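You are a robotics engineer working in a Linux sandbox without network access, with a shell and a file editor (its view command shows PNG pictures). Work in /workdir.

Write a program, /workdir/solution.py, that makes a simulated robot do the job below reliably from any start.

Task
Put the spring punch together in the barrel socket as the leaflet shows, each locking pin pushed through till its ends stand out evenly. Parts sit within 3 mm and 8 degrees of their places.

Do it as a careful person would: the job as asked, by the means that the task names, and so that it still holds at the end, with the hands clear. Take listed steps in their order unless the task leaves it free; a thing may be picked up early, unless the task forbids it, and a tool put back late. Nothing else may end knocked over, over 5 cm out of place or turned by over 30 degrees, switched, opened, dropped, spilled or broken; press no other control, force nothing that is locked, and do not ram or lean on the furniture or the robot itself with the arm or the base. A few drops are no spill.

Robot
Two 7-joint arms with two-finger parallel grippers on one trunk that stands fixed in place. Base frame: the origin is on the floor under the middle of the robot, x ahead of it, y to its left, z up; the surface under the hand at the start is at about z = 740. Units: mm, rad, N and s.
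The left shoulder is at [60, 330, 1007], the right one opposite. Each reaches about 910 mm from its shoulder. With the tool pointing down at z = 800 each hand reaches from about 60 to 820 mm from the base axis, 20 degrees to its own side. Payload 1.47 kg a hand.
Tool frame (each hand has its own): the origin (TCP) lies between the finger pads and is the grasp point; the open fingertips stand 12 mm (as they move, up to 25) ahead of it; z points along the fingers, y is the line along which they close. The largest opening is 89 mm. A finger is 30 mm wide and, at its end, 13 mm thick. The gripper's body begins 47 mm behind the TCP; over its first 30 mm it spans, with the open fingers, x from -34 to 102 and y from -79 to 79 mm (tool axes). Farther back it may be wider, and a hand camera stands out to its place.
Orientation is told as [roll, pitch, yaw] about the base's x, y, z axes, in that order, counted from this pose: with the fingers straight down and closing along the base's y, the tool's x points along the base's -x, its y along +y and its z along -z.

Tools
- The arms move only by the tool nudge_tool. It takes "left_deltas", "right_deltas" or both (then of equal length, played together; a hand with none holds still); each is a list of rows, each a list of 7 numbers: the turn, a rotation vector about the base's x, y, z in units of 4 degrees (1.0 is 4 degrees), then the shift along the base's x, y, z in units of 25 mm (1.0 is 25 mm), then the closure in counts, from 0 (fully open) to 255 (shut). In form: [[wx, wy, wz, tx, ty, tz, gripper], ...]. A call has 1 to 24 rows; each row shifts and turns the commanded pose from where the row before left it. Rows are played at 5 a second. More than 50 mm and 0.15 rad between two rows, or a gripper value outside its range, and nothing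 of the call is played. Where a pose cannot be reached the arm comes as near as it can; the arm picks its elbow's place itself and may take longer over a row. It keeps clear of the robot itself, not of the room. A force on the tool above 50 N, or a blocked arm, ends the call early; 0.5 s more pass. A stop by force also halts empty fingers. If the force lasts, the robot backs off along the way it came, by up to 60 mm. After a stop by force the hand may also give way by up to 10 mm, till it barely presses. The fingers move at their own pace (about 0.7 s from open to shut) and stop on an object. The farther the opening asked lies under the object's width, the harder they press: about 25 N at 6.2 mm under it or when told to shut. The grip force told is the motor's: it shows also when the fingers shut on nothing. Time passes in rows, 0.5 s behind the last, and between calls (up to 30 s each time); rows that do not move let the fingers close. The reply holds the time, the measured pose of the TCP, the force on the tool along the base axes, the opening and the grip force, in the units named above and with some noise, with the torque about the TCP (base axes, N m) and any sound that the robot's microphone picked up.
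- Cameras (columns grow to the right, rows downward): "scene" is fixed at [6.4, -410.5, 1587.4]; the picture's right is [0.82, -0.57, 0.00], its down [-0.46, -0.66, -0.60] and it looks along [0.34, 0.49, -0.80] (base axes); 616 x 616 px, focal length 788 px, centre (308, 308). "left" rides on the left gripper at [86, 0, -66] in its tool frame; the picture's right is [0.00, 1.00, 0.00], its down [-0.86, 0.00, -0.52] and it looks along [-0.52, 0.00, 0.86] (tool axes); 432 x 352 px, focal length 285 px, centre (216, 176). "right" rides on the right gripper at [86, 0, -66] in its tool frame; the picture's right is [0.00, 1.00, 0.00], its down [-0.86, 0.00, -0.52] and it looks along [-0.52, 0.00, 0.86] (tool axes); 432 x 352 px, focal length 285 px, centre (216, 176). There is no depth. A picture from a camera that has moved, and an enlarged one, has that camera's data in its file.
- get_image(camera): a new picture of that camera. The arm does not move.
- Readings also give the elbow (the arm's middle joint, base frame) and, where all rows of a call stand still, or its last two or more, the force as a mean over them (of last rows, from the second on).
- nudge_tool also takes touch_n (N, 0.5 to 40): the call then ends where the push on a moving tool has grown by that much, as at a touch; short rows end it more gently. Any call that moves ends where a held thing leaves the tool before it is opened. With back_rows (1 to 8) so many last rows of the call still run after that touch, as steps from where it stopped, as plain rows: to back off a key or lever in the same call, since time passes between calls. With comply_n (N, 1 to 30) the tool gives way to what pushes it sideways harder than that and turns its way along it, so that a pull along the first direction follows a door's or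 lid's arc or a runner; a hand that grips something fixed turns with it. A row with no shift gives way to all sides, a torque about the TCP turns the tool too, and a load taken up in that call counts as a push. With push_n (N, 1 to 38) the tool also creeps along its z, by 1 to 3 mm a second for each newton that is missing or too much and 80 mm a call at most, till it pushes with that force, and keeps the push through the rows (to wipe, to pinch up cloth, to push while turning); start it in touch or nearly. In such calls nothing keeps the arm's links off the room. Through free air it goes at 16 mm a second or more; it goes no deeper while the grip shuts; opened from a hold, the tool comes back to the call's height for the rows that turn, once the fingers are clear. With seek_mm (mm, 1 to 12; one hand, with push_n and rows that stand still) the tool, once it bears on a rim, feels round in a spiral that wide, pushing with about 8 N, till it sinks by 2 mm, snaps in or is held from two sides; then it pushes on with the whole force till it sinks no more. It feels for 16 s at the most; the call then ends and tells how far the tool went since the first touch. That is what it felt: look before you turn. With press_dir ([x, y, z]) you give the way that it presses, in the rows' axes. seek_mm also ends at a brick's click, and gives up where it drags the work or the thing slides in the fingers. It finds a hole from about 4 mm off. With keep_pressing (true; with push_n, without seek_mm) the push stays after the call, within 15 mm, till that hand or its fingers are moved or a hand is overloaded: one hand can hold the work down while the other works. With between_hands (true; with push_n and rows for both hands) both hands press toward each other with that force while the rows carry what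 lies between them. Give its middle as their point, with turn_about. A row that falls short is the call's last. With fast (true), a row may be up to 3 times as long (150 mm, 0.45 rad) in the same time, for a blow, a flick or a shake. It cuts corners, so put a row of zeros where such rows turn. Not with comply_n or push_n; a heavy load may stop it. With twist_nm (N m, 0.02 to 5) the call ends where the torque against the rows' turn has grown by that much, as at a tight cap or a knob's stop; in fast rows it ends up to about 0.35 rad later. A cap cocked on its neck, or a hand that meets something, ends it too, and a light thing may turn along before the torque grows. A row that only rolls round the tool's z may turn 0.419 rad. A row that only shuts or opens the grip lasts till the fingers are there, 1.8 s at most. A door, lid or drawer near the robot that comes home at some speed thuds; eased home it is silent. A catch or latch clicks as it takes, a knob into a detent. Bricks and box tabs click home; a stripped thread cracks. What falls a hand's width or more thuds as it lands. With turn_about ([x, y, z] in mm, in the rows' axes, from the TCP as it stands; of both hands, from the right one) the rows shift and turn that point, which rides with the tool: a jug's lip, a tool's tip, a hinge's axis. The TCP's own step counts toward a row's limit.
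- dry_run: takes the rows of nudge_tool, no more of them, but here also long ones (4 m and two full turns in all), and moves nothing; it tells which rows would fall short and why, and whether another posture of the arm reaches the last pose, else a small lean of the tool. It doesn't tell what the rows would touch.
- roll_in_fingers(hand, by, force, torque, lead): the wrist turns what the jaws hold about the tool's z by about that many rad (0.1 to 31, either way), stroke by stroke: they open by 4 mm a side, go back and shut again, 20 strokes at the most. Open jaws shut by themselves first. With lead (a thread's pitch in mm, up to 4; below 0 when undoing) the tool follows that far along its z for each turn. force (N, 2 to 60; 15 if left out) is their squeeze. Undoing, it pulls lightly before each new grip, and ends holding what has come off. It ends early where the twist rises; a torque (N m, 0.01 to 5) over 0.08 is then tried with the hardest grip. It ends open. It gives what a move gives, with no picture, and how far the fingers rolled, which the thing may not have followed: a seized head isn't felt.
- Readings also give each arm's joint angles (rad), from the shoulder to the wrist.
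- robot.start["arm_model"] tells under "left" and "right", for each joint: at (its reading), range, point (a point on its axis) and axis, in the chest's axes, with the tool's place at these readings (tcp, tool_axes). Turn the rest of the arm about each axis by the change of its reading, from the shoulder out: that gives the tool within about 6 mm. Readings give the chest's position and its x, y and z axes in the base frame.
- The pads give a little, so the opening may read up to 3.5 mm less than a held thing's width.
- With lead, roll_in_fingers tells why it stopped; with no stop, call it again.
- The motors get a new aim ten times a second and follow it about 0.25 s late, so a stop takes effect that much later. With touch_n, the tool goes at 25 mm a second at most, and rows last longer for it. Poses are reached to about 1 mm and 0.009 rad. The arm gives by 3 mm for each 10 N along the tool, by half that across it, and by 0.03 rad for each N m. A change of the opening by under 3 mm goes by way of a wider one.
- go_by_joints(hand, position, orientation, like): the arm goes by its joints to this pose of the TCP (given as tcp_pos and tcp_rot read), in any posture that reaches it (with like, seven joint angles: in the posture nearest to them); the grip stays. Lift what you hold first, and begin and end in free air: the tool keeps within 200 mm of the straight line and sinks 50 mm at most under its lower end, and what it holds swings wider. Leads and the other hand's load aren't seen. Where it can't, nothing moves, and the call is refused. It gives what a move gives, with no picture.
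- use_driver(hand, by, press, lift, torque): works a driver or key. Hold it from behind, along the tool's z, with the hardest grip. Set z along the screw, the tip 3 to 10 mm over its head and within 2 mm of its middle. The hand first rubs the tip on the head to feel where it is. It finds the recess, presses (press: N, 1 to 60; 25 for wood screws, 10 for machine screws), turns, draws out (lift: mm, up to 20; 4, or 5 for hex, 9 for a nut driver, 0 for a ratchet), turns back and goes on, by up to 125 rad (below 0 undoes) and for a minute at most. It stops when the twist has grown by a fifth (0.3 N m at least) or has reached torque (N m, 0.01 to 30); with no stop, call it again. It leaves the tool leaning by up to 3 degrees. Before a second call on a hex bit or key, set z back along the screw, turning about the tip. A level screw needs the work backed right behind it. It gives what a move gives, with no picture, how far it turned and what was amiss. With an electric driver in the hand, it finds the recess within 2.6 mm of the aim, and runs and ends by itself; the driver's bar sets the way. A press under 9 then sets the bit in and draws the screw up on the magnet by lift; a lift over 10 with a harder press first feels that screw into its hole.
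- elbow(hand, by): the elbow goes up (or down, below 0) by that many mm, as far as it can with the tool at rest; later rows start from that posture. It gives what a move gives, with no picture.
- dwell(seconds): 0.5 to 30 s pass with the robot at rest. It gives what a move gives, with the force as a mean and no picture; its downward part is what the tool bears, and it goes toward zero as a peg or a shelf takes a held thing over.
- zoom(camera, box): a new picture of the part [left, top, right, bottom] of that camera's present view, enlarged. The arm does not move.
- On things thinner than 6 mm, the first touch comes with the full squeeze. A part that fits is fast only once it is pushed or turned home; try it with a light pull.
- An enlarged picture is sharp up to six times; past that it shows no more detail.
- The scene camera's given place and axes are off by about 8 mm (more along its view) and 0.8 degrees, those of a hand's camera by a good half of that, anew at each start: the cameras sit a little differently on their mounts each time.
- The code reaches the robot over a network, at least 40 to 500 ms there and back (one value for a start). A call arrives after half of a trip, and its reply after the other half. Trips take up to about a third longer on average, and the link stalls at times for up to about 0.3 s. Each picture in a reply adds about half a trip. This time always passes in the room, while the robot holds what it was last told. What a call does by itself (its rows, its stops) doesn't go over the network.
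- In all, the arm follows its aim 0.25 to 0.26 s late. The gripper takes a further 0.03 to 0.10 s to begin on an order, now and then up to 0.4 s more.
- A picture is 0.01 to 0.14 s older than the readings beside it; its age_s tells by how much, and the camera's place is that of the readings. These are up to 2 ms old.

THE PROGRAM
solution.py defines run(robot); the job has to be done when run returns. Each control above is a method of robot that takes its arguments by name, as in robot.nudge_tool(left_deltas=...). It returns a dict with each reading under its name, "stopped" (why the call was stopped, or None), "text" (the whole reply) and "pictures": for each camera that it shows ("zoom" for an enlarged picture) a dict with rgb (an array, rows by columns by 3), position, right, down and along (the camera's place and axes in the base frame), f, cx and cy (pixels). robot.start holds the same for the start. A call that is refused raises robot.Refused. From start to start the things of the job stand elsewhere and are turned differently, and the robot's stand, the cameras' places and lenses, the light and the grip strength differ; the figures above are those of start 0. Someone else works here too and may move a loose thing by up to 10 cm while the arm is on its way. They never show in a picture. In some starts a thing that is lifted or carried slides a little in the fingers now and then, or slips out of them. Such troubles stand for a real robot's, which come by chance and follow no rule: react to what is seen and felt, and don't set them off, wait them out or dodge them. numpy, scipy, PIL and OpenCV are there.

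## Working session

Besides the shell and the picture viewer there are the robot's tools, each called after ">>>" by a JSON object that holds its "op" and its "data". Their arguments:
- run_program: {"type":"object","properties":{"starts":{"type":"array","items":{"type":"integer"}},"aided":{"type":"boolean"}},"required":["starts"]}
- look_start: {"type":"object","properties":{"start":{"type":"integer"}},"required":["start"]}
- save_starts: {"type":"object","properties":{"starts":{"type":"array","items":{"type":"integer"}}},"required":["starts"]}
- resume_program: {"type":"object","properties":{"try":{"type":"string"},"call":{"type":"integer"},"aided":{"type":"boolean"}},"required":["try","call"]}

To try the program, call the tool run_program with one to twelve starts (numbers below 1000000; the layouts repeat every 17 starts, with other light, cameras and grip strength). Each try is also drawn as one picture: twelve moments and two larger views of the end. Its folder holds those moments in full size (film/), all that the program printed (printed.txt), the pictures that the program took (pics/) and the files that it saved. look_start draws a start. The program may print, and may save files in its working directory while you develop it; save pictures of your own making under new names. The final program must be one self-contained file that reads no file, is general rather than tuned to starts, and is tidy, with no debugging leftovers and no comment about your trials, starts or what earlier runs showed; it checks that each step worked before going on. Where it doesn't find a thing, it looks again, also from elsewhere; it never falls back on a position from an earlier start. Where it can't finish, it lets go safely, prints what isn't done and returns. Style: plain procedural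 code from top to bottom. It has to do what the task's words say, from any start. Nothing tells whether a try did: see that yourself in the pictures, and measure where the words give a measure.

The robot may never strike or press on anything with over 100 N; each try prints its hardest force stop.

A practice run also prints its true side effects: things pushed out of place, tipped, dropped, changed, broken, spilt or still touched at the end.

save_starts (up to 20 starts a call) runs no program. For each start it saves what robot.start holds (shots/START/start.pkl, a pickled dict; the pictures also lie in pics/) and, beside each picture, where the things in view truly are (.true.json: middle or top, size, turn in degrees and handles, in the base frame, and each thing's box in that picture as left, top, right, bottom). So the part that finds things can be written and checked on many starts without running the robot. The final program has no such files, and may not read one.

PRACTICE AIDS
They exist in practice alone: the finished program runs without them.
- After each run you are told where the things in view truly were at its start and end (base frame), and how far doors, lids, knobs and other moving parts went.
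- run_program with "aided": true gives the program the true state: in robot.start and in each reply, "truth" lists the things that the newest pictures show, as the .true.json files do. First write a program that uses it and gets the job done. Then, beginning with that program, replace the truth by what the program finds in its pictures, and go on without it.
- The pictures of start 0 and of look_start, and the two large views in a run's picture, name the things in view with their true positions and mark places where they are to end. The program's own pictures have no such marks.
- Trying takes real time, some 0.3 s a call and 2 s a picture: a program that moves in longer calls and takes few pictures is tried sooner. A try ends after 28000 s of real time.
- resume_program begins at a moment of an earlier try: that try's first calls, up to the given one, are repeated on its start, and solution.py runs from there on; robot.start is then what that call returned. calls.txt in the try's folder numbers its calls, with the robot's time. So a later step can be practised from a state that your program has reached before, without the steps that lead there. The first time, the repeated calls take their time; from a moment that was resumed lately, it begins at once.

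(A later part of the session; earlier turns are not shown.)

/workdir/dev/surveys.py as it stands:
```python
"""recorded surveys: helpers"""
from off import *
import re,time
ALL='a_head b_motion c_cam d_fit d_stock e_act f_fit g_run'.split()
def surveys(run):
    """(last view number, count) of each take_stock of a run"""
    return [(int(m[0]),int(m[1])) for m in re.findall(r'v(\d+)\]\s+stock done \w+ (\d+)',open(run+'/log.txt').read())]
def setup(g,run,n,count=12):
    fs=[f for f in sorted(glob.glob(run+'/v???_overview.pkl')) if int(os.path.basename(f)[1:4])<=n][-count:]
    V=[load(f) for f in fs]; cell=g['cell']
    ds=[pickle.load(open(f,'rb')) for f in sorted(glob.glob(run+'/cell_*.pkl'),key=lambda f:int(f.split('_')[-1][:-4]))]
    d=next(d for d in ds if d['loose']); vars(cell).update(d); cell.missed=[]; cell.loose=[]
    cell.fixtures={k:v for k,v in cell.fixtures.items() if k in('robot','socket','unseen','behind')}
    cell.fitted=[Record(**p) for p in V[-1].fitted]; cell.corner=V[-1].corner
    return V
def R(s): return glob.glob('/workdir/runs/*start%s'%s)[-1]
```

View /workdir/pics/fan.png

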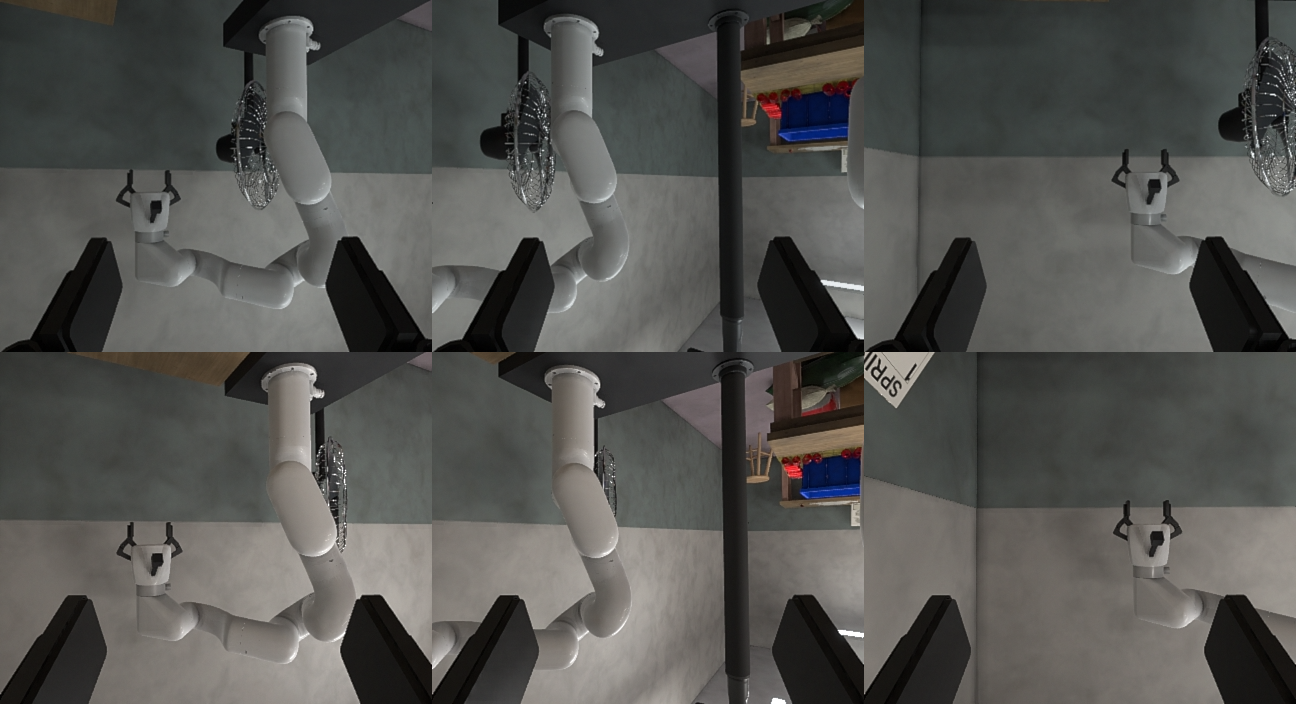

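```bash
cd /workdir; ls runs/025_start201 | grep -v "^v\|^cell"; sed -n 1530,1542p runs/025_start201/calls.txt | cut -c1-300; cat dev/fake.py; cat py; cat dev/ed.py
```

```text
calls.txt
film
film.png
log.txt
pics
printed.txt
solution.py
1530 2667.5 s dwell
1531 2667.7 s get_image
1532 2669.6 s nudge_tool
1533 2670.8 s dwell
1534 2670.9 s get_image
1535 2673.4 s nudge_tool
1536 2674.5 s dwell
1537 2674.7 s get_image
1538 2677.1 s nudge_tool
1539 2678.8 s dwell
1540 2680.6 s nudge_tool
1541 2683.4 s go_by_joints
"""kinematic stand-in of the robot for planner tests: ./py dev/fake.py layouts   (perception is stubbed by the truth)"""
import sys,pickle,json,glob,os,numpy as np,time,cv2
sys.path.insert(0,'/workdir/dev'); from lay import things
np.set_printoptions(precision=1,suppress=True,linewidth=200)
PARTS='a_head b_motion c_cam d_fit d_stock e_act f_fit g_run'.split()
NAMES = {"drilled barrel": "barrel", "return spring": "return spring", "pointed plunger": "plunger","locking pin": "pin", "outer spring": "outer spring", "brass collar": "collar"}
def simulate(n,edit=None,verbose=False,prefit=0):
    os.chdir('/workdir'); G={}
    for p in PARTS: exec(compile(open(f'/workdir/src/{p}.py').read(),f'/workdir/src/{p}.py','exec'),G)
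    g=type('g',(),{k:staticmethod(v) if callable(v) else v for k,v in G.items() if k[0]!='_'}); cell=G['cell']; Z=g.Z
    d=pickle.load(open(f'shots/{n}/start.pkl','rb')); d['arm_model']=eval(open('runs/002_start1/printed.txt').read().split('\n')[1])
    T=[t for t in things(n) if abs(t['centre'][1])<480]; W=[]
    for t in T:
        if t['name'] in NAMES:
            kind=NAMES[t['name']]; yaw,tilt=np.radians([t['yaw'],t['tilt']])
            axis=g.heading(yaw) if kind=='pin' else g.heading(yaw-np.pi/2)*np.sin(tilt)+Z*np.cos(tilt)
            if kind=='collar' and t['tilt']>8: axis=g.heading(np.radians(-68))*np.sin(tilt)+Z*np.cos(tilt)
            p=g.grounded.__call__ if 0 else g.new_part(kind,np.array(t['centre'],float),axis,g.heading(yaw) if kind in g.DRILLED and tilt<.5 else None)
            if not any(q.kind==kind and np.linalg.norm(q.middle-p.middle)<3 for q in W): W.append(p)
    c=np.array([t for t in T if t['name']=='pin rest'][0]['centre'],float); socket=np.array([c[0]-9.7,c[1]+150.4,740])
    if edit: edit(g,W,socket)
    count=dict(calls=0,pics=0,nolook=0)
    class R:
        class Refused(Exception): pass
        start=d
        def __init__(s): s.r={k:v for k,v in d.items() if k!='pictures'}; s.r['text']=''; s.cmd={}; s.hold={}
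        def pic(s,key):
            count['pics']+=1; return {'pictures':{key:dict(rgb=np.zeros((2,2,3),np.uint8),f=285,cx=216,cy=176)}}
        def get_image(s,camera): return s.pic(camera)
        def zoom(s,camera,box): assert 0<=box[0]<box[2]<=432 and 0<=box[1]<box[3]<=352,box; return s.pic('zoom')
        def dwell(s,seconds): s.r['time_s']+=seconds+.3; count['calls']+=1; return dict(s.r)
        def go_by_joints(s,hand,position,orientation,like):
            s.r[hand+'_joint angles']=like; s.cmd.pop(hand,None); s.r['time_s']+=3; count['calls']+=1; return dict(s.r)
        def nudge_tool(s,**kw):
            count['calls']+=1
            h='left' if 'left_deltas' in kw else 'right'; q=np.array(s.r[h+'_joint angles'])
            if h not in s.cmd: s.cmd[h]=G['arm_chain'](h,q)[2:]
            p,A=s.cmd[h]; stop=None
            for row in kw[h+'_deltas']:
                assert np.linalg.norm(row[:3])*np.radians(4)<=.15 and np.linalg.norm(row[3:6])<=2,row
                if 'touch_n' in kw and h in s.hold and row[5]<0:
                    low=g.part_points(g.moved(s.hold[h][1],A,p))[:,2].min()
                    if low+row[5]*25<740: row=list(row); row[5]=(740-low)/25; stop='as much as was asked'
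                p=p+np.array(row[3:6])*25; A=G['turn'](np.array(row[:3])*np.radians(4))@A
                q2=G['solve_arm'](h,p,A,q)
                if not G['within_limits'](h,q2,0): print('  FAKE: short',h,p,q2)
                if q2 is not None: q=q2
                s.r['time_s']+=.2
                if stop: break
            s.r['time_s']+=.9
            s.cmd[h]=(p,A); s.r[h+'_joint angles']=q.tolist(); w=max(0,88.9-.35*row[6])
            if row[6]<255:
                if h in s.hold:
                    t=s.hold.pop(h)[0]; u=g.grounded(t,8); t.middle,t.axis=u.middle,u.axis
                    if g.is_tall(t) and t.bore is None: t.bore=g.heading(1.)
            elif h not in s.hold and s.r[h+'_grip_width']>1:
                for t in sorted(W,key=lambda t:-g.SIZE[t.kind][0]):
                    k=g.in_tool(t,p,A)
                    if min(g.distance_to(so,np.array([[x,0,z] for x in(-15,-12,0,12) for z in (15,22,24)])).min() for so in g.part_solids(k))<1:
                        s.hold[h]=(t,k); break
            if h in s.hold:
                t,k=s.hold[h]; w=2*g.SIZE[k.kind][0]; u=g.moved(k,A,p); t.middle,t.axis,t.bore=u.middle,u.axis,u.bore
            s.r[h+'_grip_width']=w; s.r['stopped']=stop
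            return dict(s.r)
    def nearest(part): return min((q for q in W if q.kind==part.kind),key=lambda q:np.linalg.norm(q.middle-part.middle))
    def take_stock(views):
        cell.inland=np.maximum(0,np.arange(g.PLAN_SIZE[0])+cell.corner[0]-(socket[0]-105))[:,None]*np.ones(g.PLAN_SIZE[1])
        for t in T:
            c=np.array([*t['centre'][:2],740.]); a=g.heading(np.radians(t['yaw']))
            if t['name']=='pin rest': a=np.cross(Z,a); cell.fixtures['rest']=[g.block_on(c,a,g.REST),g.block_on(c,a,(72,18,24))]
            if t['name']=='plunger stand': cell.fixtures['stand']=[g.block_on(c,a,g.STAND),g.block_on(c+60*a,a,(56,64,50))]
            if t['name']=='leaflet':
                foot=c-96*np.cross(Z,a); up=134*np.cross(Z,a)+265*Z; axes=np.column_stack([a,np.cross(g.unit(up),a),g.unit(up)])
                cell.fixtures['leaflet']=[g.box(foot+up/2+40*axes[:,1],axes,(430,84,np.linalg.norm(up)+10))]
        cell.loose=[g.grounded(g.new_part(p.kind,p.middle.copy(),p.axis),3) for p in W if np.linalg.norm((p.middle-socket)[:2])>12]
        if verbose: print('  views',len(views))
        return True
    def examine(part):
        if not part.examined:
            if len(G['close_views'](part))<3: print('  few views',part.kind)
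            q=nearest(part); part.bore=q.bore if g.is_tall(part) else None; part.examined=True
    def is_in_place(part):
        q=nearest(part)
        if part.kind=='pin':
            if len(G['look_round'](g.on_axis(g.level_of(part)),95,[[g.tool_axes(cell.line+s)] for s in(-np.pi/2,np.pi/2)],190))<2: print('  few pin views')
            if np.linalg.norm((q.middle-socket)[:2])<14 and q.middle[2]>800 and abs(q.middle[2]-part.middle[2])<5:
                e=getattr(q,'e',3.); q.e=0; part.middle=g.on_axis(g.level_of(part))+e*g.Y; return True
            return False
        if part.kind!='return spring' and len(G['close_views'](part))<3: print('  few views fitted',part.kind)
        part.bore=q.bore
        return np.linalg.norm((q.middle-socket)[:2])<5
    def calibrate(views,give,reaches):
        if verbose or give==4 and len(views)<8: print('  cal views',len(views))
        return 1
    G.update(develop=lambda v:v,take_stock=take_stock,examine=examine,is_in_place=is_in_place,calibrate=calibrate,find_bench=lambda v:0,
             find_fixture=lambda views,*a:(socket,g.Y),last_look=lambda h,p:G['take_view'](h,*g.aim_at(p)),seeming_sag=lambda h:0,
             bore_light=lambda:len(G['look_round'](g.on_axis(80),60,[[g.tool_axes(y,g.CAMERA_LEAN) for y in g.YAWS[::6]]],150)))
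    def spy(name,f):
        inner=G[name]
        def outer(*a,**k): r=inner(*a,**k); f(r,*a); return r
        G[name]=outer
    spy('overview',lambda r,m:len(r)<12 and print('  overview',len(r)))
    if verbose: spy('pick_up',lambda r,grip,goals:print('  picked',grip.hand,grip.part.kind,cell.held[grip.hand].middle,cell.held[grip.hand].axis))
    spy('set_down',lambda r,*a:print('  set down',cell.loose[-1].kind,cell.loose[-1].middle-socket))
    inner_persist=G['persist']
    def persist(task,*a):
        def w(*a):
            try: task(*a)
            except g.Setback as e:
                import traceback; print('   ',' < '.join(f.name for f in traceback.extract_tb(e.__traceback__)[::-1]),[ (h,g.pose_now(h)[0],np.degrees(g.yaw_and_tilt(g.pose_now(h)[1])[0]).round(),np.array(g.joints_now(h))) for h in g.HANDS if not g.is_parked(h)]); raise
        return inner_persist(w,*a)
    G['persist']=persist
    t=time.time(); r=R(); print('#### layout',n); G['run'](r); print('  cpu',round(time.time()-t),'t',round(r.r['time_s']),count,flush=True)
    return G
if __name__=='__main__':
    for n in map(int,sys.argv[1:]): simulate(n,verbose=len(sys.argv)==2)
#!/bin/bash
OMP_NUM_THREADS=1 OPENBLAS_NUM_THREADS=1 PYTHONPATH=$PYTHONPATH:/workdir/dev timeout ${T:-560} python3 "$@"
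def sub(f,a,b,n=1):
    f='/workdir/src/'+f+'.py'; s=open(f).read(); assert s.count(a)==n,(f,a,s.count(a)); open(f,'w').write(s.replace(a,b))
def cut(f,start,end,b):
    f='/workdir/src/'+f+'.py'; s=open(f).read(); assert s.count(start)==1,(f,start); i=s.index(start); j=s.index(end,i+1) if end else len(s); open(f,'w').write(s[:i]+b+s[j:])
```

```bash
cd /workdir; sed -n 20,60p runs/025_start187/log.txt | cut -c1-220; echo; sed -n 20,70p runs/025_start188/log.txt | cut -c1-220; cat dev/where.py; cat dev/show.py
```

```text
[97 t183 v28]    stock pin at [ 237.  -117.2  743. ] err [-1.  -0.2  0. ] tilt 90/0 yaw err 0.2 0.70
[97 t183 v28]    stock pin at [ 241.6 -180.3  743. ] err [ 0.6 -0.3  0. ] tilt 90/0 yaw err -0.3 0.68
[97 t183 v28]    stock return spring at [373.  162.7 768. ] err [-1.   0.7  0. ] tilt 0/0 0.47
[97 t183 v28]   stock done True 12 ['robot', 'behind', 'socket', 'unseen', 'leaflet', 'rest', 'stand'] cpu 46
[97 t183 v28] == make_room  cpu 46
[97 t183 v28] == do_step barrel  cpu 46
[106 t224 v31]    examine barrel at [448.2  72.5 782.5] err [-0.8 -0.5  0.5] tilt 0/0 bore err -0.2 0.94
[115 t239 v32]    last look left barrel at [448.6  73.2 782.5] err [-0.4  0.2  0.5] tilt 0/0 bore err -0.2 0.93
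[124 t253 v33]    sag -2.0 barrel at [449.   73.2 782.5] err [ 1.   0.2 -0.5] tilt 0/0 bore err -0.1
[127 t257 v34]    sag -2.0 barrel at [448.5  74.5 801.4] err [ 0.5  1.5 -0.6] tilt 0/0 bore err -0.2
[127 t257 v34]    picked left barrel [ 0.7  0.  31.4] [ -0.    0.  -57.3] yaw 90 w 24.5
[128 t260 v34]    DROP barrel [405.   48.1 837.3]
[129 t262 v34] SETBACK dropped on purpose: barrel | play < travel < go_before < fit_upright < do_step
[132 t269 v34] == do_step barrel again cpu 47
[142 t287 v37]   in place False barrel at [317.  -10.  792.5] err [-76.  -70.   39.5] tilt 0/90 0.0 [0.0] off axis [0. 0. 0.]
[185 t356 v49]    stock barrel at [391.8  61.3 752.5] err [-1.2  1.3 -0.5] tilt 90/90 yaw err 178.8 0.21
[185 t356 v49]    stock plunger at [374.9 104.1 816. ] err [-0.1  0.1  0. ] tilt 0/0 0.70
[185 t356 v49]    stock collar at [254.5  60.  744. ] err [0.5 2.  0. ] tilt 0/0 0.66
[185 t356 v49]    stock outer spring at [ 422.8 -129.5  759. ] err [-0.2 -0.5  0. ] tilt 0/0 0.28
[185 t356 v49]    stock pin at [ 241.1 -180.3  743. ] err [ 0.1 -0.3  0. ] tilt 90/0 yaw err -0.9 0.75
[185 t356 v49]    stock pin at [ 237.  -117.5  743. ] err [-1.  -0.5  0. ] tilt 90/0 yaw err 0.1 0.73
[185 t356 v49]    stock return spring at [374.4 161.7 768. ] err [ 0.4 -0.3  0. ] tilt 0/0 0.48
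[185 t356 v49]   stock done True 12 ['robot', 'behind', 'socket', 'unseen', 'leaflet', 'rest', 'stand'] cpu 87
[197 t408 v52]    examine barrel at [392.   61.9 752.5] err [-1.   1.9 -0.5] tilt 90/90 yaw err -0.3 0.22
[197 t408 v52] SETBACK no way to take the barrel | move_aside < take < fit_upright < do_step
[200 t418 v52] == do_step barrel again cpu 88
[210 t436 v55]   in place False barrel at [317.  -10.  792.5] err [-76.  -70.   39.5] tilt 0/90 0.0 [0.0] off axis [0. 0. 0.]
[252 t503 v67]    stock barrel at [391.8  61.2 752.5] err [-1.2  1.2 -0.5] tilt 90/90 yaw err 178.4 0.19
[252 t503 v67]    stock plunger at [374.4 103.5 816. ] err [-0.6 -0.5  0. ] tilt 0/0 0.68
[252 t503 v67]    stock collar at [255.  59. 744.] err [1. 1. 0.] tilt 0/0 0.75
[252 t503 v67]    stock outer spring at [ 423.5 -128.7  759. ] err [0.5 0.3 0. ] tilt 0/0 0.30
[252 t503 v67]    stock pin at [ 237.  -117.4  743. ] err [-1.  -0.4  0. ] tilt 90/0 yaw err 0.3 0.71
[252 t503 v67]    stock pin at [ 240.9 -180.2  743. ] err [-0.1 -0.2  0. ] tilt 90/0 yaw err -0.0 0.71
[252 t503 v67]    stock return spring at [373.7 162.3 768. ] err [-0.3  0.3  0. ] tilt 0/0 0.47
[252 t503 v67]   stock done True 12 ['robot', 'behind', 'socket', 'unseen', 'leaflet', 'rest', 'stand'] cpu 122
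[263 t555 v70]    examine barrel at [393.   62.5 752.5] err [-0.   2.5 -0.5] tilt 90/90 yaw err 0.0 0.14
[263 t555 v70] SETBACK no way to take the barrel | move_aside < take < fit_upright < do_step
[266 t567 v70] == do_step barrel again cpu 123
[276 t586 v73]   in place False barrel at [317.  -10.  792.5] err [-76.  -70.   39.5] tilt 0/90 0.0 [0.0] off axis [0. 0. 0.]
[320 t661 v85]    stock barrel at [391.7  61.2 752.5] err [-1.3  1.2 -0.5] tilt 90/90 yaw err 177.8 0.25
[320 t661 v85]    stock plunger at [374.7 103.5 816. ] err [-0.3 -0.5  0. ] tilt 0/0 0.64

[98 t158 v28]    stock pin at [ 385.7 -199.6  743. ] err [ 0.7 -0.6  0. ] tilt 90/0 yaw err 0.1 0.71
[98 t158 v28]    stock pin at [249.5 -61.5 743. ] err [0.5 0.5 0. ] tilt 90/0 yaw err -1.6 0.64
[98 t158 v28]    stock return spring at [283.7 103.4 768. ] err [0.7 1.4 0. ] tilt 0/0 0.37
[98 t158 v28]   stock done True 12 ['robot', 'behind', 'socket', 'unseen', 'leaflet', 'rest', 'stand'] cpu 47
[98 t158 v28] == make_room  cpu 47
[107 t191 v31]    examine pin at [249.5 -62.5 743. ] err [ 0.5 -0.5  0. ] tilt 90/0 yaw err -1.0 0.64
[107 t191 v31]    examine pin at [249.5 -62.5 743. ] err [ 0.5 -0.5  0. ] tilt 90/0 yaw err -1.0 0.64
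[116 t203 v32]    last look left pin at [249.7 -63.3 743. ] err [ 0.7 -1.3  0. ] tilt 90/0 yaw err -0.6 0.55
[122 t211 v32]     touch short by [ 0.8 -0.2 -0.2] [-0.7, -0.3, 0.5] None
[124 t214 v32]    picked left pin [28.9  0.  20.9] [57.3  0.  -0.4] yaw 148 w 6.1
[130 t226 v32]     touch short by [-0.2  0.8 -5.9] [-0.1, -0.3, -1.0] [427.3   8.9 743. ]
[132 t228 v32]    set down pin [427.3   8.9 743. ]
[132 t228 v32] == do_step barrel  cpu 50
[142 t245 v35]    examine barrel at [412.1 240.2 782.5] err [0.1 0.2 0.5] tilt 0/0 bore err -0.3 0.87
[151 t256 v36]    last look left barrel at [412.5 239.2 782.5] err [ 0.5 -0.8  0.5] tilt 0/0 bore err -0.3 0.75
[168 t274 v37]    sag -1.0 barrel at [412.5 239.2 782.5] err [ 0.5  0.2 -0.5] tilt 0/0 bore err 0.7
[171 t277 v38]    sag -1.0 barrel at [411.1 239.6 802.1] err [ 0.1 -0.4  0.1] tilt 0/0 bore err 0.7
[171 t277 v38]    picked left barrel [ 0.4  0.  31. ] [  0.1   0.  -57.3] yaw 180 w 24.8
[172 t280 v38]    DROP barrel [357.2  39.5 863. ]
[173 t283 v38] SETBACK dropped on purpose: barrel | play < travel < go_before < fit_upright < do_step
[176 t289 v38] == do_step barrel again cpu 51
[186 t303 v41]   in place False barrel at [ 317.1 -110.3  792.5] err [ -28.9 -189.3   10.5] tilt 0/30 0.0 [0.0] off axis [0. 0. 0.]
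[229 t354 v53]    stock barrel at [327.2  79.2 776.2] err [-18.8   0.2  -5.8] tilt 0/30 0.65
[229 t354 v53]    stock plunger at [304.3  48.6 816. ] err [0.3 0.6 0. ] tilt 0/0 0.66
[229 t354 v53]    stock collar at [ 321.7 -193.9  744. ] err [ 1.7 -0.9  0. ] tilt 0/0 0.74
[229 t354 v53]    stock outer spring at [346.8 -36.6 759. ] err [0.8 0.4 0. ] tilt 0/0 0.40
[229 t354 v53]    stock pin at [ 385.8 -199.9  743. ] err [ 0.8 -0.9  0. ] tilt 90/0 yaw err 0.3 0.73
[229 t354 v53]    stock pin at [429.2  10.4 743. ] err [ 2.2 -0.6  0. ] tilt 90/11 yaw err 0.4 0.73
[229 t354 v53]    stock return spring at [284.  104.9 768. ] err [1.  2.9 0. ] tilt 0/0 0.31
[229 t354 v53]   stock done True 12 ['robot', 'behind', 'socket', 'unseen', 'leaflet', 'rest', 'stand'] cpu 76
[238 t394 v56]    examine barrel at [326.6  77.5 771.7] err [-19.4  -1.5 -10.3] tilt 0/30 bore err 81.8 0.15
[238 t394 v56]    examine barrel at [326.6  77.5 771.7] err [-19.4  -1.5 -10.3] tilt 0/30 bore err 81.8 0.15
[248 t411 v57]    last look left barrel at [326.4  79.3 771.7] err [-19.6   0.3 -10.3] tilt 0/30 bore err 81.8 0.69
[256 t422 v57]     touch short by [  0.8  -0.5 -22.9] [1.2, -1.1, 1.4] None
[256 t422 v57] SETBACK the fingers came down on something at the barrel | pick_up < move_aside < take < fit_upright < do_step
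[260 t430 v57] == do_step barrel again cpu 78
[270 t444 v60]   in place False barrel at [ 317.1 -110.3  792.5] err [ -26.9 -189.3   10.5] tilt 0/31 0.0 [0.0] off axis [0. 0. 0.]
[313 t500 v72]    stock barrel at [323.   80.4 782.5] err [-21.    1.4   0.5] tilt 0/31 0.85
[313 t500 v72]    stock plunger at [302.4  48.2 816. ] err [0.4 0.2 0. ] tilt 0/0 0.68
[313 t500 v72]    stock collar at [ 321.3 -192.8  744. ] err [1.3 0.2 0. ] tilt 0/0 0.60
[313 t500 v72]    stock outer spring at [345.7 -35.5 759. ] err [-0.3  1.5  0. ] tilt 0/0 0.41
[313 t500 v72]    stock pin at [428.   11.5 743. ] err [1.  0.5 0. ] tilt 90/11 yaw err 0.3 0.79
[313 t500 v72]    stock pin at [ 385.  -198.7  743. ] err [-0.   0.3  0. ] tilt 90/0 yaw err 0.2 0.72
[313 t500 v72]    stock return spring at [282.1 103.4 768. ] err [1.1 1.4 0. ] tilt 0/0 0.32
[313 t500 v72]   stock done True 12 ['robot', 'behind', 'socket', 'unseen', 'leaflet', 'rest', 'stand'] cpu 102
[322 t535 v75]    examine FAILED barrel at [323.   80.4 782.5] err [-21.    1.4   0.5] tilt 0/31 [0.0] 0.69
[322 t535 v75] SETBACK the barrel's cross hole is not to be seen | examine < take < fit_upright < do_step
[325 t542 v75] == do_step barrel again cpu 102
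[335 t558 v78]   in place False barrel at [ 317.1 -110.3  792.5] err [ -26.9 -189.3   10.5] tilt 0/31 0.0 [0.0] off axis [0. 0. 0.]
[377 t611 v90]    stock barrel at [323.4  80.4 777.7] err [-20.6   1.4  -4.3] tilt 0/31 0.72
[377 t611 v90]    stock plunger at [302.3  48.1 816. ] err [0.3 0.1 0. ] tilt 0/0 0.67
"""where.py kind run firstview... : crops of the overview pictures round the true place of a part"""
from off import *
g=program(*'a_head b_motion c_cam d_fit d_stock'.split())
kind=sys.argv[1]; ims=[]
for spec in sys.argv[2:]:
    run,n=spec.split(':'); n=int(n); run=glob.glob('/workdir/runs/*start'+run)[-1]
    V=[v for v in views(run,'overview') if n-12<int(os.path.basename(v.file)[1:4])<=n]
    T=[t for t in truths(V) if NAMES.get(t['name'])==kind]
    print(spec,[(t['centre'],t['tilt'],t['yaw']) for t in T])
    if not T: continue
    c=np.array(T[0]['centre'],float)
    V=sorted(V,key=lambda v:np.linalg.norm(g['project'](v,c)-v.centre))[:8:2]
    for v in V:
        p=g['project'](v,c); im=cv2.getRectSubPix(v.rgb,(110,110),tuple(map(float,p)))
        im=cv2.resize(im,None,fx=4,fy=4,interpolation=cv2.INTER_CUBIC); cv2.putText(im,spec,(3,14),0,.5,(255,255,0),1); ims.append(im)
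sheet(ims,4,'/workdir/pics/where.png')
"""show.py out cols scale gamma pkl..."""
import sys,pickle,cv2,numpy as np
from PIL import Image, ImageDraw
out=sys.argv[1]; cols=int(sys.argv[2]); sc=float(sys.argv[3]); g=float(sys.argv[4]); fs=sys.argv[5:]
ims=[]
for f in fs:
    d=pickle.load(open(f,'rb')); im=d['rgb'] if d['rgb'].ndim==3 else cv2.imdecode(d['rgb'],1)
    im=((im/255.)**g*255).astype(np.uint8)
    i=Image.fromarray(im); i=i.resize((int(i.width*sc),int(i.height*sc)),Image.LANCZOS)
    ImageDraw.Draw(i).text((3,3),f.split('/')[-2][4:]+' '+f.split('/')[-1][:-4],fill=(255,255,0)); ims.append(i)
w=max(i.width for i in ims); h=max(i.height for i in ims)
W=Image.new('RGB',(w*cols,h*((len(ims)+cols-1)//cols)))
for k,i in enumerate(ims): W.paste(i,((k%cols)*w,(k//cols)*h))
W.save(out); print(W.size)
```

```bash
cd /workdir; sed -n 60,108p runs/025_start189/log.txt | cut -c1-220; echo; sed -n 50,100p runs/025_start196/log.txt | cut -c1-220; echo;  sed -n 85,116p runs/025_start191/log.txt | cut -c1-220
```

```text
[333 t610 v66]    stock outer spring at [426.6 -91.  759. ] err [ 0.6 -1.   0. ] tilt 0/0 0.33
[333 t610 v66]    stock pin at [261.   37.9 743. ] err [-1.  -0.1  0. ] tilt 90/0 yaw err 0.1 0.72
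[333 t610 v66]    stock pin at [ 476.8 -115.3  743. ] err [-0.2 -0.3  0. ] tilt 90/11 yaw err -1.0 0.56
[333 t610 v66]    stock return spring at [421.3 117.9 761. ] err [0.3 0.9 0. ] tilt 90/90 yaw err 178.6 0.21
[333 t610 v66]   stock done True 12 ['robot', 'behind', 'socket', 'unseen', 'leaflet', 'rest', 'stand'] cpu 89
[342 t659 v69]    examine return spring at [421.  117.5 761. ] err [-0.   0.5  0. ] tilt 90/90 yaw err 179.9 0.54
[351 t677 v70]    last look right return spring at [421.2 117.1 761. ] err [0.2 0.1 0. ] tilt 90/90 yaw err 180.0 0.44
[357 t687 v70]    picked right return spring [-1.4  0.  33.4] [-40.1   0.  -41. ] yaw 155 w 9.3
[374 t716 v70]    lower_in True [ 317.5 -110.6  859. ] [ 318.8 -109.3  839.7]
[380 t726 v71]    bore light -1.66
[380 t726 v71]   in place True return spring at [ 317.2 -110.3  778. ] err [ 0.2 -0.3  0. ] tilt 0/180 0.54 [0.54] off axis [0. 0. 0.]
[380 t726 v71] == do_step plunger  cpu 90
[389 t741 v74]    examine plunger at [350.6  44.6 816. ] err [-0.4 -0.4  0. ] tilt 0/0 bore err -0.1 0.84
[399 t759 v75]    last look left plunger at [350.5  44.2 816. ] err [-0.5 -0.8  0. ] tilt 0/0 bore err -0.1 0.86
[412 t777 v76]    sag -1.0 plunger at [349.9  44.6 816. ] err [-0.1 -0.4  0. ] tilt 0/0 bore err -0.1
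[415 t781 v77]    sag 0.0 plunger at [350.8  44.2 872. ] err [-1.2 -0.8 -0. ] tilt 0/0 bore err -0.1
[415 t781 v77]    picked left plunger [ 0.1  0.  58.8] [  0.3   0.  -57.3] yaw 60 w 18.4
[416 t784 v77]    DROP plunger [337.3 -12.1 872.2]
[417 t784 v77]    NOTE heard: thud
[417 t787 v77] SETBACK dropped on purpose: plunger | play < travel < go_before < fit_upright < do_step
[420 t794 v77] == do_step plunger again cpu 91
[430 t810 v80]   in place False plunger at [ 317.5 -110.6  828. ] err [-103.5  -45.6   79. ] tilt 0/90 0.0 [0.0] off axis [0. 0. 0.]
[473 t878 v92]    stock plunger at [422.1 -63.6 749. ] err [1.1 1.4 0. ] tilt 90/90 yaw err -179.8 0.65
[473 t878 v92]    stock collar at [ 482.4 -128.3  744. ] err [ 1.4 -0.3 -3. ] tilt 0/15 0.71
[473 t878 v92]    stock outer spring at [426.4 -90.4 759. ] err [-0.6  0.6  0. ] tilt 0/0 0.20
[473 t878 v92]    stock pin at [260.9  38.  743. ] err [-1.1  0.   0. ] tilt 90/0 yaw err -0.1 0.74
[473 t878 v92]    stock pin at [ 476.8 -114.6  743. ] err [-0.2  0.4  0. ] tilt 90/11 yaw err 0.9 0.60
[473 t878 v92]   stock done True 12 ['robot', 'behind', 'socket', 'unseen', 'leaflet', 'rest', 'stand'] cpu 118
[482 t919 v95]    examine plunger at [421.9 -65.4 749. ] err [ 0.9 -0.4  0. ] tilt 90/90 yaw err -179.3 0.48
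[491 t939 v98]    examine outer spring at [426.6 -91.1 759. ] err [-0.4 -0.1  0. ] tilt 0/0 0.18
[500 t956 v99]    last look right outer spring at [426.5 -90.3 759. ] err [-0.5  0.7  0. ] tilt 0/0 0.18
[506 t966 v99]     touch short by [-1.  -0.2 -3.5] [0.0, -0.8, 0.7] None
[506 t966 v99] SETBACK the fingers came down on something at the outer spring | pick_up < move_aside < take < fit_upright < do_step
[510 t977 v99] == do_step plunger again cpu 121
[521 t996 v102]   in place False plunger at [ 317.5 -110.6  828. ] err [-103.5  -45.6   79. ] tilt 0/90 0.0 [0.0] off axis [0. 0. 0.]
[563 t1058 v114]    stock plunger at [422.  -64.1 749. ] err [1.  0.9 0. ] tilt 90/90 yaw err 180.0 0.66
[563 t1058 v114]    stock collar at [ 481.4 -129.1  744. ] err [ 0.4 -1.1 -3. ] tilt 0/15 0.63
[563 t1058 v114]    stock outer spring at [426.  -90.8 759. ] err [-1.   0.2  0. ] tilt 0/0 0.15
[563 t1058 v114]    stock pin at [260.9  37.9 743. ] err [-1.1 -0.1  0. ] tilt 90/0 yaw err 0.1 0.67
[563 t1058 v114]    stock pin at [ 476.2 -115.3  743. ] err [-0.8 -0.3  0. ] tilt 90/11 yaw err -0.7 0.62
[563 t1058 v114]   stock done True 12 ['robot', 'behind', 'socket', 'unseen', 'leaflet', 'rest', 'stand'] cpu 146
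[572 t1098 v117]    examine plunger at [421.5 -65.2 749. ] err [ 0.5 -0.2  0. ] tilt 90/90 yaw err -179.5 0.48
[581 t1116 v120]    examine outer spring at [426.6 -90.9 759. ] err [-0.4  0.1  0. ] tilt 0/0 0.14
[590 t1132 v121]    last look right outer spring at [427.1 -90.  759. ] err [0.1 1.  0. ] tilt 0/0 0.17
[598 t1146 v121]     touch short by [-0.5  0.8 -3.6] [-0.2, 0.2, 0.5] None
[598 t1146 v121] SETBACK the fingers came down on something at the outer spring | pick_up < move_aside < take < fit_upright < do_step
[602 t1156 v121] == do_step plunger again cpu 150
[614 t1182 v124]   in place False plunger at [ 317.5 -110.6  828. ] err [-103.5  -45.6   79. ] tilt 0/90 0.0 [0.0] off axis [0. 0. 0.]
[656 t1246 v136]    stock plunger at [422.2 -63.9 749. ] err [1.2 1.1 0. ] tilt 90/90 yaw err -179.8 0.55

[245 t386 v57]    lower_in True [ 317.3 -110.3  812.5] [ 317.4 -111.1  795.5]
[257 t403 v60]   in place True barrel at [ 317.4 -111.4  792.5] err [ 0.4 -1.4  0.5] tilt 0/0 bore err -0.5 0.9 [0.0] off axis [ 0.  -0.5  0. ]
[260 t408 v61]    bore light -0.74
[260 t408 v61] == do_step return spring  cpu 79
[269 t420 v64]    examine return spring at [341.  40. 768.] err [-1. -0.  0.] tilt 0/0 0.63
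[279 t435 v65]    last look left return spring at [342.   38.9 768. ] err [ 0.  -1.1  0. ] tilt 0/0 0.56
[286 t446 v65]    picked left return spring [-5.2  0.  33.4] [ 29.8   0.  -48.9] yaw 75 w 9.1
[287 t446 v65]    NOTE heard: thud
[287 t449 v65]    DROP return spring [331.8 -34.9 933.1]
[288 t451 v65] SETBACK dropped on purpose: return spring | play < travel < go_before < fit_upright < do_step
[291 t458 v65] == do_step return spring again cpu 80
[295 t463 v66]    bore light -0.67
[295 t463 v66]   in place False return spring at [ 317.3 -110.7  778. ] err [ -19.7 -107.7  -36. ] tilt 0/0 0.63 [0.63] off axis [0. 0. 0.]
[338 t511 v78]    stock plunger at [340.9 -18.2 816. ] err [-0.1 -0.2  0. ] tilt 0/0 0.72
[338 t511 v78]    stock collar at [256.5  -6.9 744. ] err [1.5 1.1 0. ] tilt 0/0 0.72
[338 t511 v78]    stock outer spring at [451.3  36.7 759. ] err [1.3 0.7 0. ] tilt 0/0 0.34
[338 t511 v78]    stock pin at [ 411.4 -304.3  743. ] err [ 0.4 -0.3  0. ] tilt 90/0 yaw err -0.2 0.75
[338 t511 v78]    stock pin at [ 221.2 -154.1  743. ] err [-0.8  0.9  0. ] tilt 90/0 yaw err 1.1 0.69
[338 t511 v78]    stock return spring at [381.6 105.5 754.5] err [ 44.6 108.5 -59.5] tilt 88/0 yaw err -82.4 0.15
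[338 t511 v78]   stock done True 12 ['robot', 'behind', 'socket', 'unseen', 'leaflet', 'rest', 'stand'] cpu 113
[347 t553 v81]    examine FAILED return spring at [381.6 105.5 754.5] err [ 44.6 108.5 -59.5] tilt 88/0 yaw err -82.4 [0.11] 0.56
[347 t553 v81] SETBACK the return spring is not where it seemed to be | examine < take < fit_upright < do_step
[350 t560 v81] == do_step return spring again cpu 114
[354 t565 v82]    bore light -0.72
[354 t565 v82]   in place False return spring at [ 317.3 -110.7  778. ] err [ -19.7 -107.7  -36. ] tilt 0/0 0.11 [0.11] off axis [0. 0. 0.]
[396 t611 v94]    stock plunger at [341.3 -18.1 816. ] err [ 0.3 -0.1  0. ] tilt 0/0 0.73
[396 t611 v94]    stock collar at [256.7  -6.6 744. ] err [1.7 1.4 0. ] tilt 0/0 0.65
[396 t611 v94]    stock outer spring at [451.7  36.1 759. ] err [1.7 0.1 0. ] tilt 0/0 0.34
[396 t611 v94]    stock pin at [ 412.  -304.6  743. ] err [ 1.  -0.6  0. ] tilt 90/0 yaw err -0.2 0.77
[396 t611 v94]    stock pin at [ 221.6 -154.3  743. ] err [-0.4  0.7  0. ] tilt 90/0 yaw err 0.0 0.69
[396 t611 v94]    stock return spring at [338.5  -3.4 814. ] err [ 1.5 -0.4  0. ] tilt 0/0 0.14
[396 t611 v94]   stock done True 12 ['robot', 'behind', 'socket', 'unseen', 'leaflet', 'rest', 'stand'] cpu 149
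[405 t654 v97]    examine return spring at [337.6  -3.5 814. ] err [ 0.6 -0.5  0. ] tilt 0/0 0.37
[416 t671 v98]    last look right return spring at [337.6  -3.5 814. ] err [ 0.6 -0.5  0. ] tilt 0/0 0.56
[422 t679 v98] SETBACK the fingers missed the return spring | pick_up < take < fit_upright < do_step
[427 t691 v98] == do_step return spring again cpu 151
[432 t697 v99]    bore light -0.71
[432 t697 v99]   in place False return spring at [ 317.3 -110.7  778. ] err [ -19.7 -107.7  -36. ] tilt 0/0 0.37 [0.37] off axis [0. 0. 0.]
[474 t745 v111]    stock plunger at [341.8 -18.2 816. ] err [-0.2 -0.2  0. ] tilt 0/0 0.75
[474 t745 v111]    stock collar at [256.4  -6.6 744. ] err [1.4 1.4 0. ] tilt 0/0 0.73
[474 t745 v111]    stock outer spring at [450.8  36.3 759. ] err [0.8 0.3 0. ] tilt 0/0 0.35
[474 t745 v111]    stock pin at [ 411.3 -304.3  743. ] err [ 0.3 -0.3  0. ] tilt 90/0 yaw err 0.1 0.71
[474 t745 v111]    stock pin at [ 221.6 -154.4  743. ] err [-0.4  0.6  0. ] tilt 90/0 yaw err 0.1 0.69
[474 t745 v111]    stock return spring at [338.9  -3.  814. ] err [ 1.9 -0.   0. ] tilt 0/0 0.12
[474 t745 v111]   stock done True 12 ['robot', 'behind', 'socket', 'unseen', 'leaflet', 'rest', 'stand'] cpu 177
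[485 t786 v114]    examine return spring at [337.4  -2.7 814. ] err [0.4 0.3 0. ] tilt 0/0 0.43
[495 t804 v115]    last look left return spring at [337.4  -2.7 814. ] err [0.4 0.3 0. ] tilt 0/0 0.56
[501 t812 v115] SETBACK the fingers missed the return spring | pick_up < take < fit_upright < do_step
[506 t820 v115] == do_step return spring again cpu 179
[510 t825 v116]    bore light -0.72
[510 t825 v116]   in place False return spring at [ 317.3 -110.7  778. ] err [ -19.7 -107.7  -36. ] tilt 0/0 0.43 [0.43] off axis [0. 0. 0.]

[468 t719 v99]    lower_in True [317.  -10.2 859. ] [317.4  -9.4 831.1]
[474 t728 v100]    bore light -1.16
[474 t728 v100]   in place True return spring at [317.  -10.2 778. ] err [-0.   0.8  0. ] tilt 0/0 0.66 [0.66] off axis [0. 0. 0.]
[474 t728 v100] == do_step plunger  cpu 147
[483 t741 v103]    examine plunger at [289.4  90.2 816. ] err [-0.6  0.2  0. ] tilt 0/0 bore err 1.3 0.59
[495 t760 v104]    last look right plunger at [289.8  89.3 816. ] err [-0.2 -0.7  0. ] tilt 0/0 bore err 1.3 0.85
[508 t773 v105]    sag 0.0 plunger at [290.1  88.7 815.2] err [ 0.1 -1.3 -0.8] tilt 0/0 bore err 1.3
[511 t777 v106]    sag 0.0 plunger at [289.1  88.8 872.1] err [ 0.1 -1.2 -0.9] tilt 1/0 bore err 1.3
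[511 t777 v106]    picked right plunger [-1.4  0.  58.7] [  0.2   0.  -57.3] yaw -75 w 18.2
[512 t778 v106]    DROP plunger [304.3  38.2 903.6]
[513 t780 v106] SETBACK dropped on purpose: plunger | play < travel < go_before < fit_upright < do_step
[516 t785 v106] == do_step plunger again cpu 148
[527 t799 v109]   in place False plunger at [317.  -10.2 828. ] err [ -79.  -155.2   79. ] tilt 0/90 0.0 [0.0] off axis [0. 0. 0.]
[571 t849 v121]    stock plunger at [396.3 147.5 749. ] err [0.3 2.5 0. ] tilt 90/90 yaw err -1.1 0.39
[571 t849 v121]    stock collar at [ 230.8 -135.3  744. ] err [ 1.8 -0.3  0. ] tilt 0/0 0.57
[571 t849 v121]    stock outer spring at [462.9 262.5 759. ] err [1.9 0.5 0. ] tilt 0/0 0.31
[571 t849 v121]    stock pin at [ 223.8 -162.9  743. ] err [-0.2 -0.9  0. ] tilt 90/124 yaw err -0.0 0.64
[571 t849 v121]    stock pin at [ 279.7 -279.7  743. ] err [-0.3  0.3  0. ] tilt 90/0 yaw err 1.1 0.57
[571 t849 v121]   stock done True 12 ['robot', 'behind', 'socket', 'unseen', 'leaflet', 'rest', 'stand'] cpu 167
[580 t882 v124]    examine plunger at [396.2 146.4 749. ] err [0.2 1.4 0. ] tilt 90/90 yaw err 0.8 0.45
[580 t882 v124] SETBACK no way to take the plunger | move_aside < take < fit_upright < do_step
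[583 t889 v124] == do_step plunger again cpu 169
[593 t904 v127]   in place False plunger at [317.  -10.2 828. ] err [ -79.  -155.2   79. ] tilt 0/90 0.01 [0.01] off axis [0. 0. 0.]
[635 t951 v139]    stock plunger at [396.3 147.4 749. ] err [0.3 2.4 0. ] tilt 90/90 yaw err -1.0 0.39
[635 t951 v139]    stock collar at [ 231.2 -134.5  744. ] err [2.2 0.5 0. ] tilt 0/0 0.57
[635 t951 v139]    stock outer spring at [463.4 262.2 759. ] err [2.4 0.2 0. ] tilt 0/0 0.33
[635 t951 v139]    stock pin at [ 223.8 -162.8  743. ] err [-0.2 -0.8  0. ] tilt 90/124 yaw err 0.6 0.62
[635 t951 v139]    stock pin at [ 280.7 -280.1  743. ] err [ 0.7 -0.1  0. ] tilt 90/0 yaw err 1.6 0.56
[635 t951 v139]   stock done True 12 ['robot', 'behind', 'socket', 'unseen', 'leaflet', 'rest', 'stand'] cpu 185
[644 t983 v142]    examine plunger at [395.9 145.  749. ] err [-0.1  0.   0. ] tilt 90/90 yaw err 0.7 0.49
[644 t983 v142] SETBACK no way to take the plunger | move_aside < take < fit_upright < do_step
[647 t990 v142] == do_step plunger again cpu 186
```

```bash
cd /workdir; ./py dev/show.py pics/a.png 4 0.9 0.8 runs/025_start187/v050_*.pkl runs/025_start187/v051_*.pkl runs/025_start188/v054_*.pkl runs/025_start188/v055_*.pkl runs/025_start189/v096_*.pkl runs/025_start189/v097_*.pkl runs/025_start189/v099_*.pkl runs/025_start196/v095_*.pkl runs/025_start196/v096_*.pkl runs/025_start196/v098_*.pkl runs/025_start191/v122_*.pkl runs/025_start191/v123_*.pkl
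```

```text
(1552, 948)
```

View /workdir/pics/a.png

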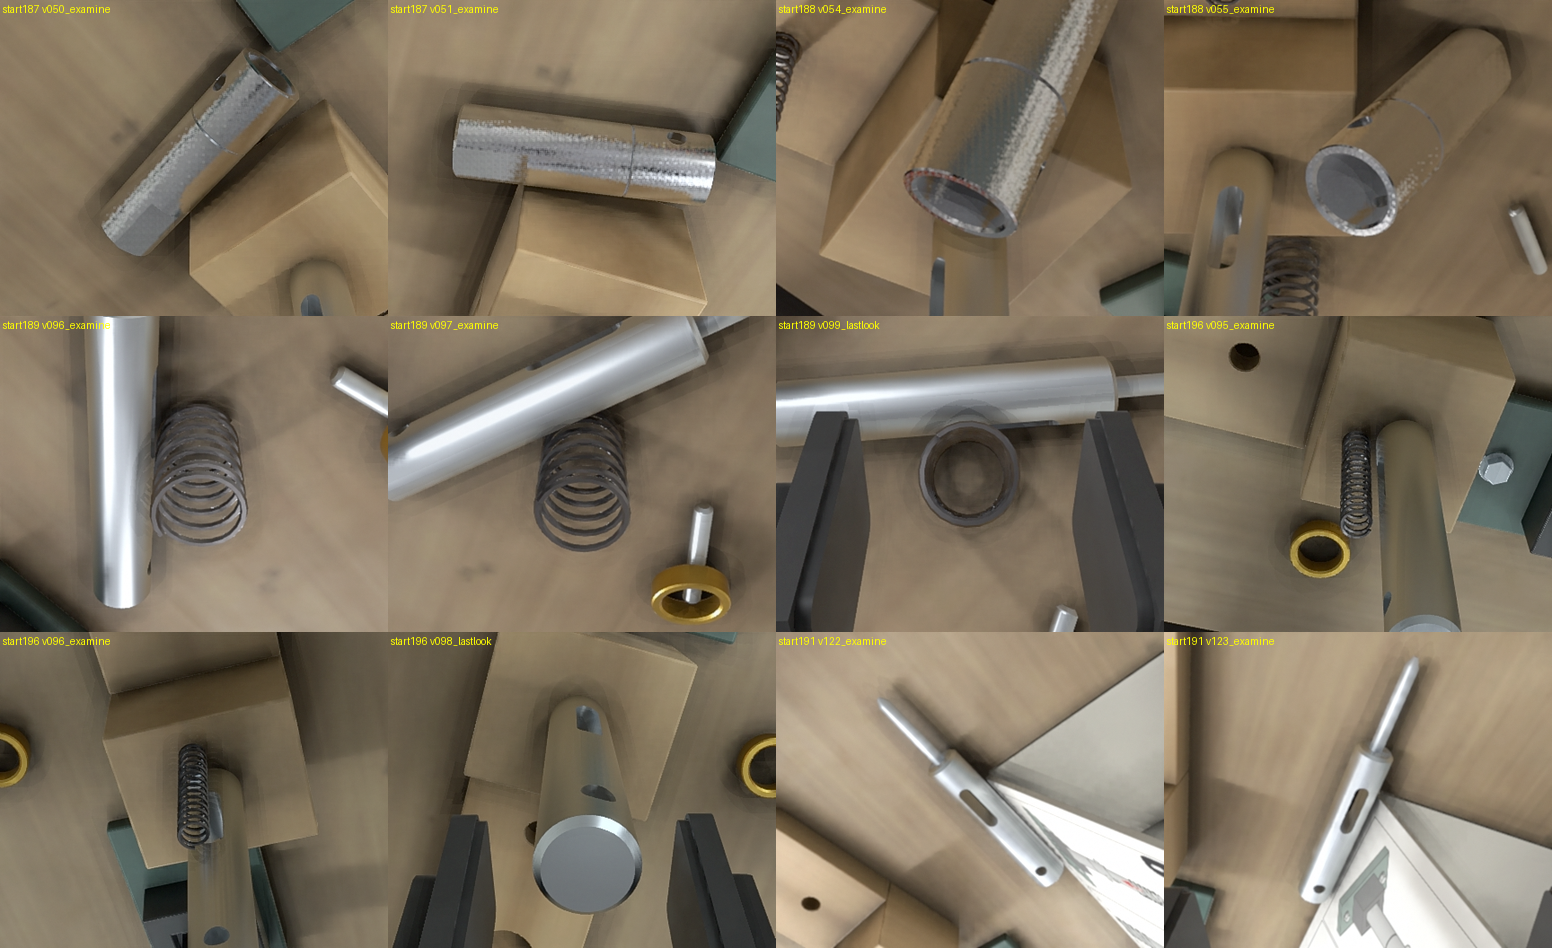

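```bash
cd /workdir; cp -r src /tmp/src_bak_1450; cat dev/off.py; cat dev/lying.py; cat dev/exam.py; cat both.sh
```

```text
"""load the program's parts offline"""
import sys; sys.path.insert(0,'/workdir/dev')
from rec import *
def program(*parts):
    g={}
    for p in parts: exec(compile(open(f'/workdir/src/{p}.py').read(),f'/workdir/src/{p}.py','exec'),g)
    return g
from PIL import Image, ImageDraw
def overlay(g,view,outlines,scale=1,gamma=0.8,text=''):
    im=cv2.resize(((view.rgb/255.)**gamma*255).astype(np.uint8),None,fx=scale,fy=scale,interpolation=cv2.INTER_CUBIC)
    for o,col in zip(outlines,[(255,0,0),(0,255,0),(0,255,255),(255,0,255),(255,255,0)]*9):
        for e in o:
            for p in g['project'](view,e[1]):
                if np.all(np.abs(p)<3000): cv2.circle(im,(int(p[0]*scale*16-8),int(p[1]*scale*16-8)),14,col,-1,cv2.LINE_AA,4)
    cv2.putText(im,text or view.file[-38:-4],(3,12),0,0.4,(255,255,0),1)
    return im
def sheet(ims,cols,out='/tmp/a.png'):
    h=max(i.shape[0] for i in ims); w=max(i.shape[1] for i in ims)
    W=np.zeros((h*((len(ims)+cols-1)//cols),w*cols,3),np.uint8)
    for k,i in enumerate(ims): W[k//cols*h:k//cols*h+i.shape[0],k%cols*w:k%cols*w+i.shape[1]]=i
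    Image.fromarray(W).save(out)
CALS=pickle.load(open('/workdir/dev/cals.pkl','rb')) if os.path.exists('/workdir/dev/cals.pkl') else {}
def ready(g,V,cal=True):
    for v in V:
        run=os.path.dirname(v.file)
        v.place,v.axes=g['camera_pose'](v,CALS[run,v.hand][:6] if cal else np.zeros(6)); g['develop'](v)
    return V
def first_survey(run):
    return [v for v in views(run,'survey')][:8]
NAMES = {"drilled barrel": "barrel", "return spring": "return spring", "pointed plunger": "plunger","locking pin": "pin", "outer spring": "outer spring", "brass collar": "collar"}
def truths(V):
    tr={}
    for v in V:
        for t in v.truth: tr[t['name'],tuple(t['centre'])]=t
    return list(tr.values())
def versus(part,tr):
    c=[t for t in tr if NAMES.get(t['name'])==part.kind]
    if not c: return np.full(3,np.nan),None
    t=min(c,key=lambda t:np.linalg.norm(part.middle-t['centre']))
    return part.middle-t['centre'],t
from fake import *
import io,contextlib
def make(seed,kinds):
    def edit(g,W,socket):
        rng=np.random.default_rng(seed); n=seed%17
        T=things(n); S=[g.block_on(socket,g.Y,g.PLATE)]
        for t in T:
            c=np.array([*t['centre'][:2],740.]); a=g.heading(np.radians(t['yaw']))
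            if t['name']=='pin rest': S.append(g.block_on(c,np.cross(g.Z,a),g.REST))
            if t['name']=='plunger stand': S.append(g.block_on(c,a,g.STAND))
            if t['name']=='leaflet': S.append(g.block_on(c,a,(420,200,50)))
        for p in W:
            if p.kind in kinds:
                old=p.middle.copy()
                for _ in range(999):
                    s=rng.uniform(.1,.9); p.middle=old*s+socket*(1-s)+rng.normal(size=3)*35; p.middle[2]=740+g.SIZE[p.kind][0]
                    p.axis=g.heading(rng.uniform(0,6.28)); p.bore=None
                    if p.middle[0]>socket[0]-95 and g.gap(g.part_points(p),S+[s for q in W if q is not p for s in g.part_solids(q)])>1: break
                print('  lay',p.kind,(p.middle-socket)[:2].round(),np.degrees(g.azimuth(p.axis)).round())
    return edit
K=['barrel','return spring','plunger','outer spring','collar','pin']
for seed in range(int(sys.argv[1]),int(sys.argv[2])):
    b=io.StringIO()
    with contextlib.redirect_stdout(b): simulate(seed%17,make(seed,[K[seed%6]] if len(sys.argv)<4 else sys.argv[3:]))
    o=b.getvalue().split('\n'); ok='assembled' in b.getvalue() and 'Setback' not in b.getvalue()
    print(seed,'OK' if ok else 'BAD','; '.join(l.strip()[:130] for l in o if l.strip().startswith(('lay','set down','Setback','Not done','FAKE'))or ' < ' in l)[:520],flush=True)
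"""replay examine() on recorded close views of parts that lie or lean: ./py dev/exam.py 0|1 runs"""
from surveys import *
for run in sorted(sum([glob.glob('/workdir/runs/'+r) for r in sys.argv[2:]],[]))[int(sys.argv[1])::2]:
    g=program(*ALL); cell=g['cell']
    fs=sorted(glob.glob(run+'/v???_examine.pkl')); groups=[]
    for f in fs:
        v=load(f); v.n=int(os.path.basename(f)[1:4])
        if groups and groups[-1][-1].n==v.n-1 and np.allclose(groups[-1][-1].target,v.target) and len(groups[-1])<3: groups[-1].append(v)
        else: groups.append([v])
    for V in groups:
        P=[Record(**p) for p in V[0].loose]; part=min(P,key=lambda p:np.linalg.norm(g['aim_at'](p)[0]-V[0].target))
        if g['stands'](part) or part.kind=='pin': continue
        tr=truths(V); e0,t=versus(part,tr)
        if t is None or np.linalg.norm(e0)>30: continue
        last=max(n for n,c in surveys(run) if n<V[0].n); O=setup(g,run,last)
        for v in O: v.place,v.axes=g['camera_pose'](v,cell.mount[v.hand]); g['develop'](v)
        g['find_bench'](O); g['find_fixtures'](O)
        for v in V: g['develop'](v)
        g['close_views']=lambda p:V; part.examined=False
        try: g['examine'](part); r=''
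        except g['Setback'] as e: r=str(e)
        print('c',run[-3:],V[0].n,part.kind,e0.round(1),'->',versus(part,tr)[0].round(1),'tilt %.0f/%s'%(np.degrees(np.arccos(abs(part.axis[2]))),t['tilt']),'%.2f'%g['seen'](part,V),r,flush=True)
#!/bin/bash
s=$1; shift
./py $s 0 "$@" > /tmp/o0.txt 2>&1 & ./py $s 1 "$@" > /tmp/o1.txt 2>&1; wait; cat /tmp/o0.txt /tmp/o1.txt | sort -k2,2
```

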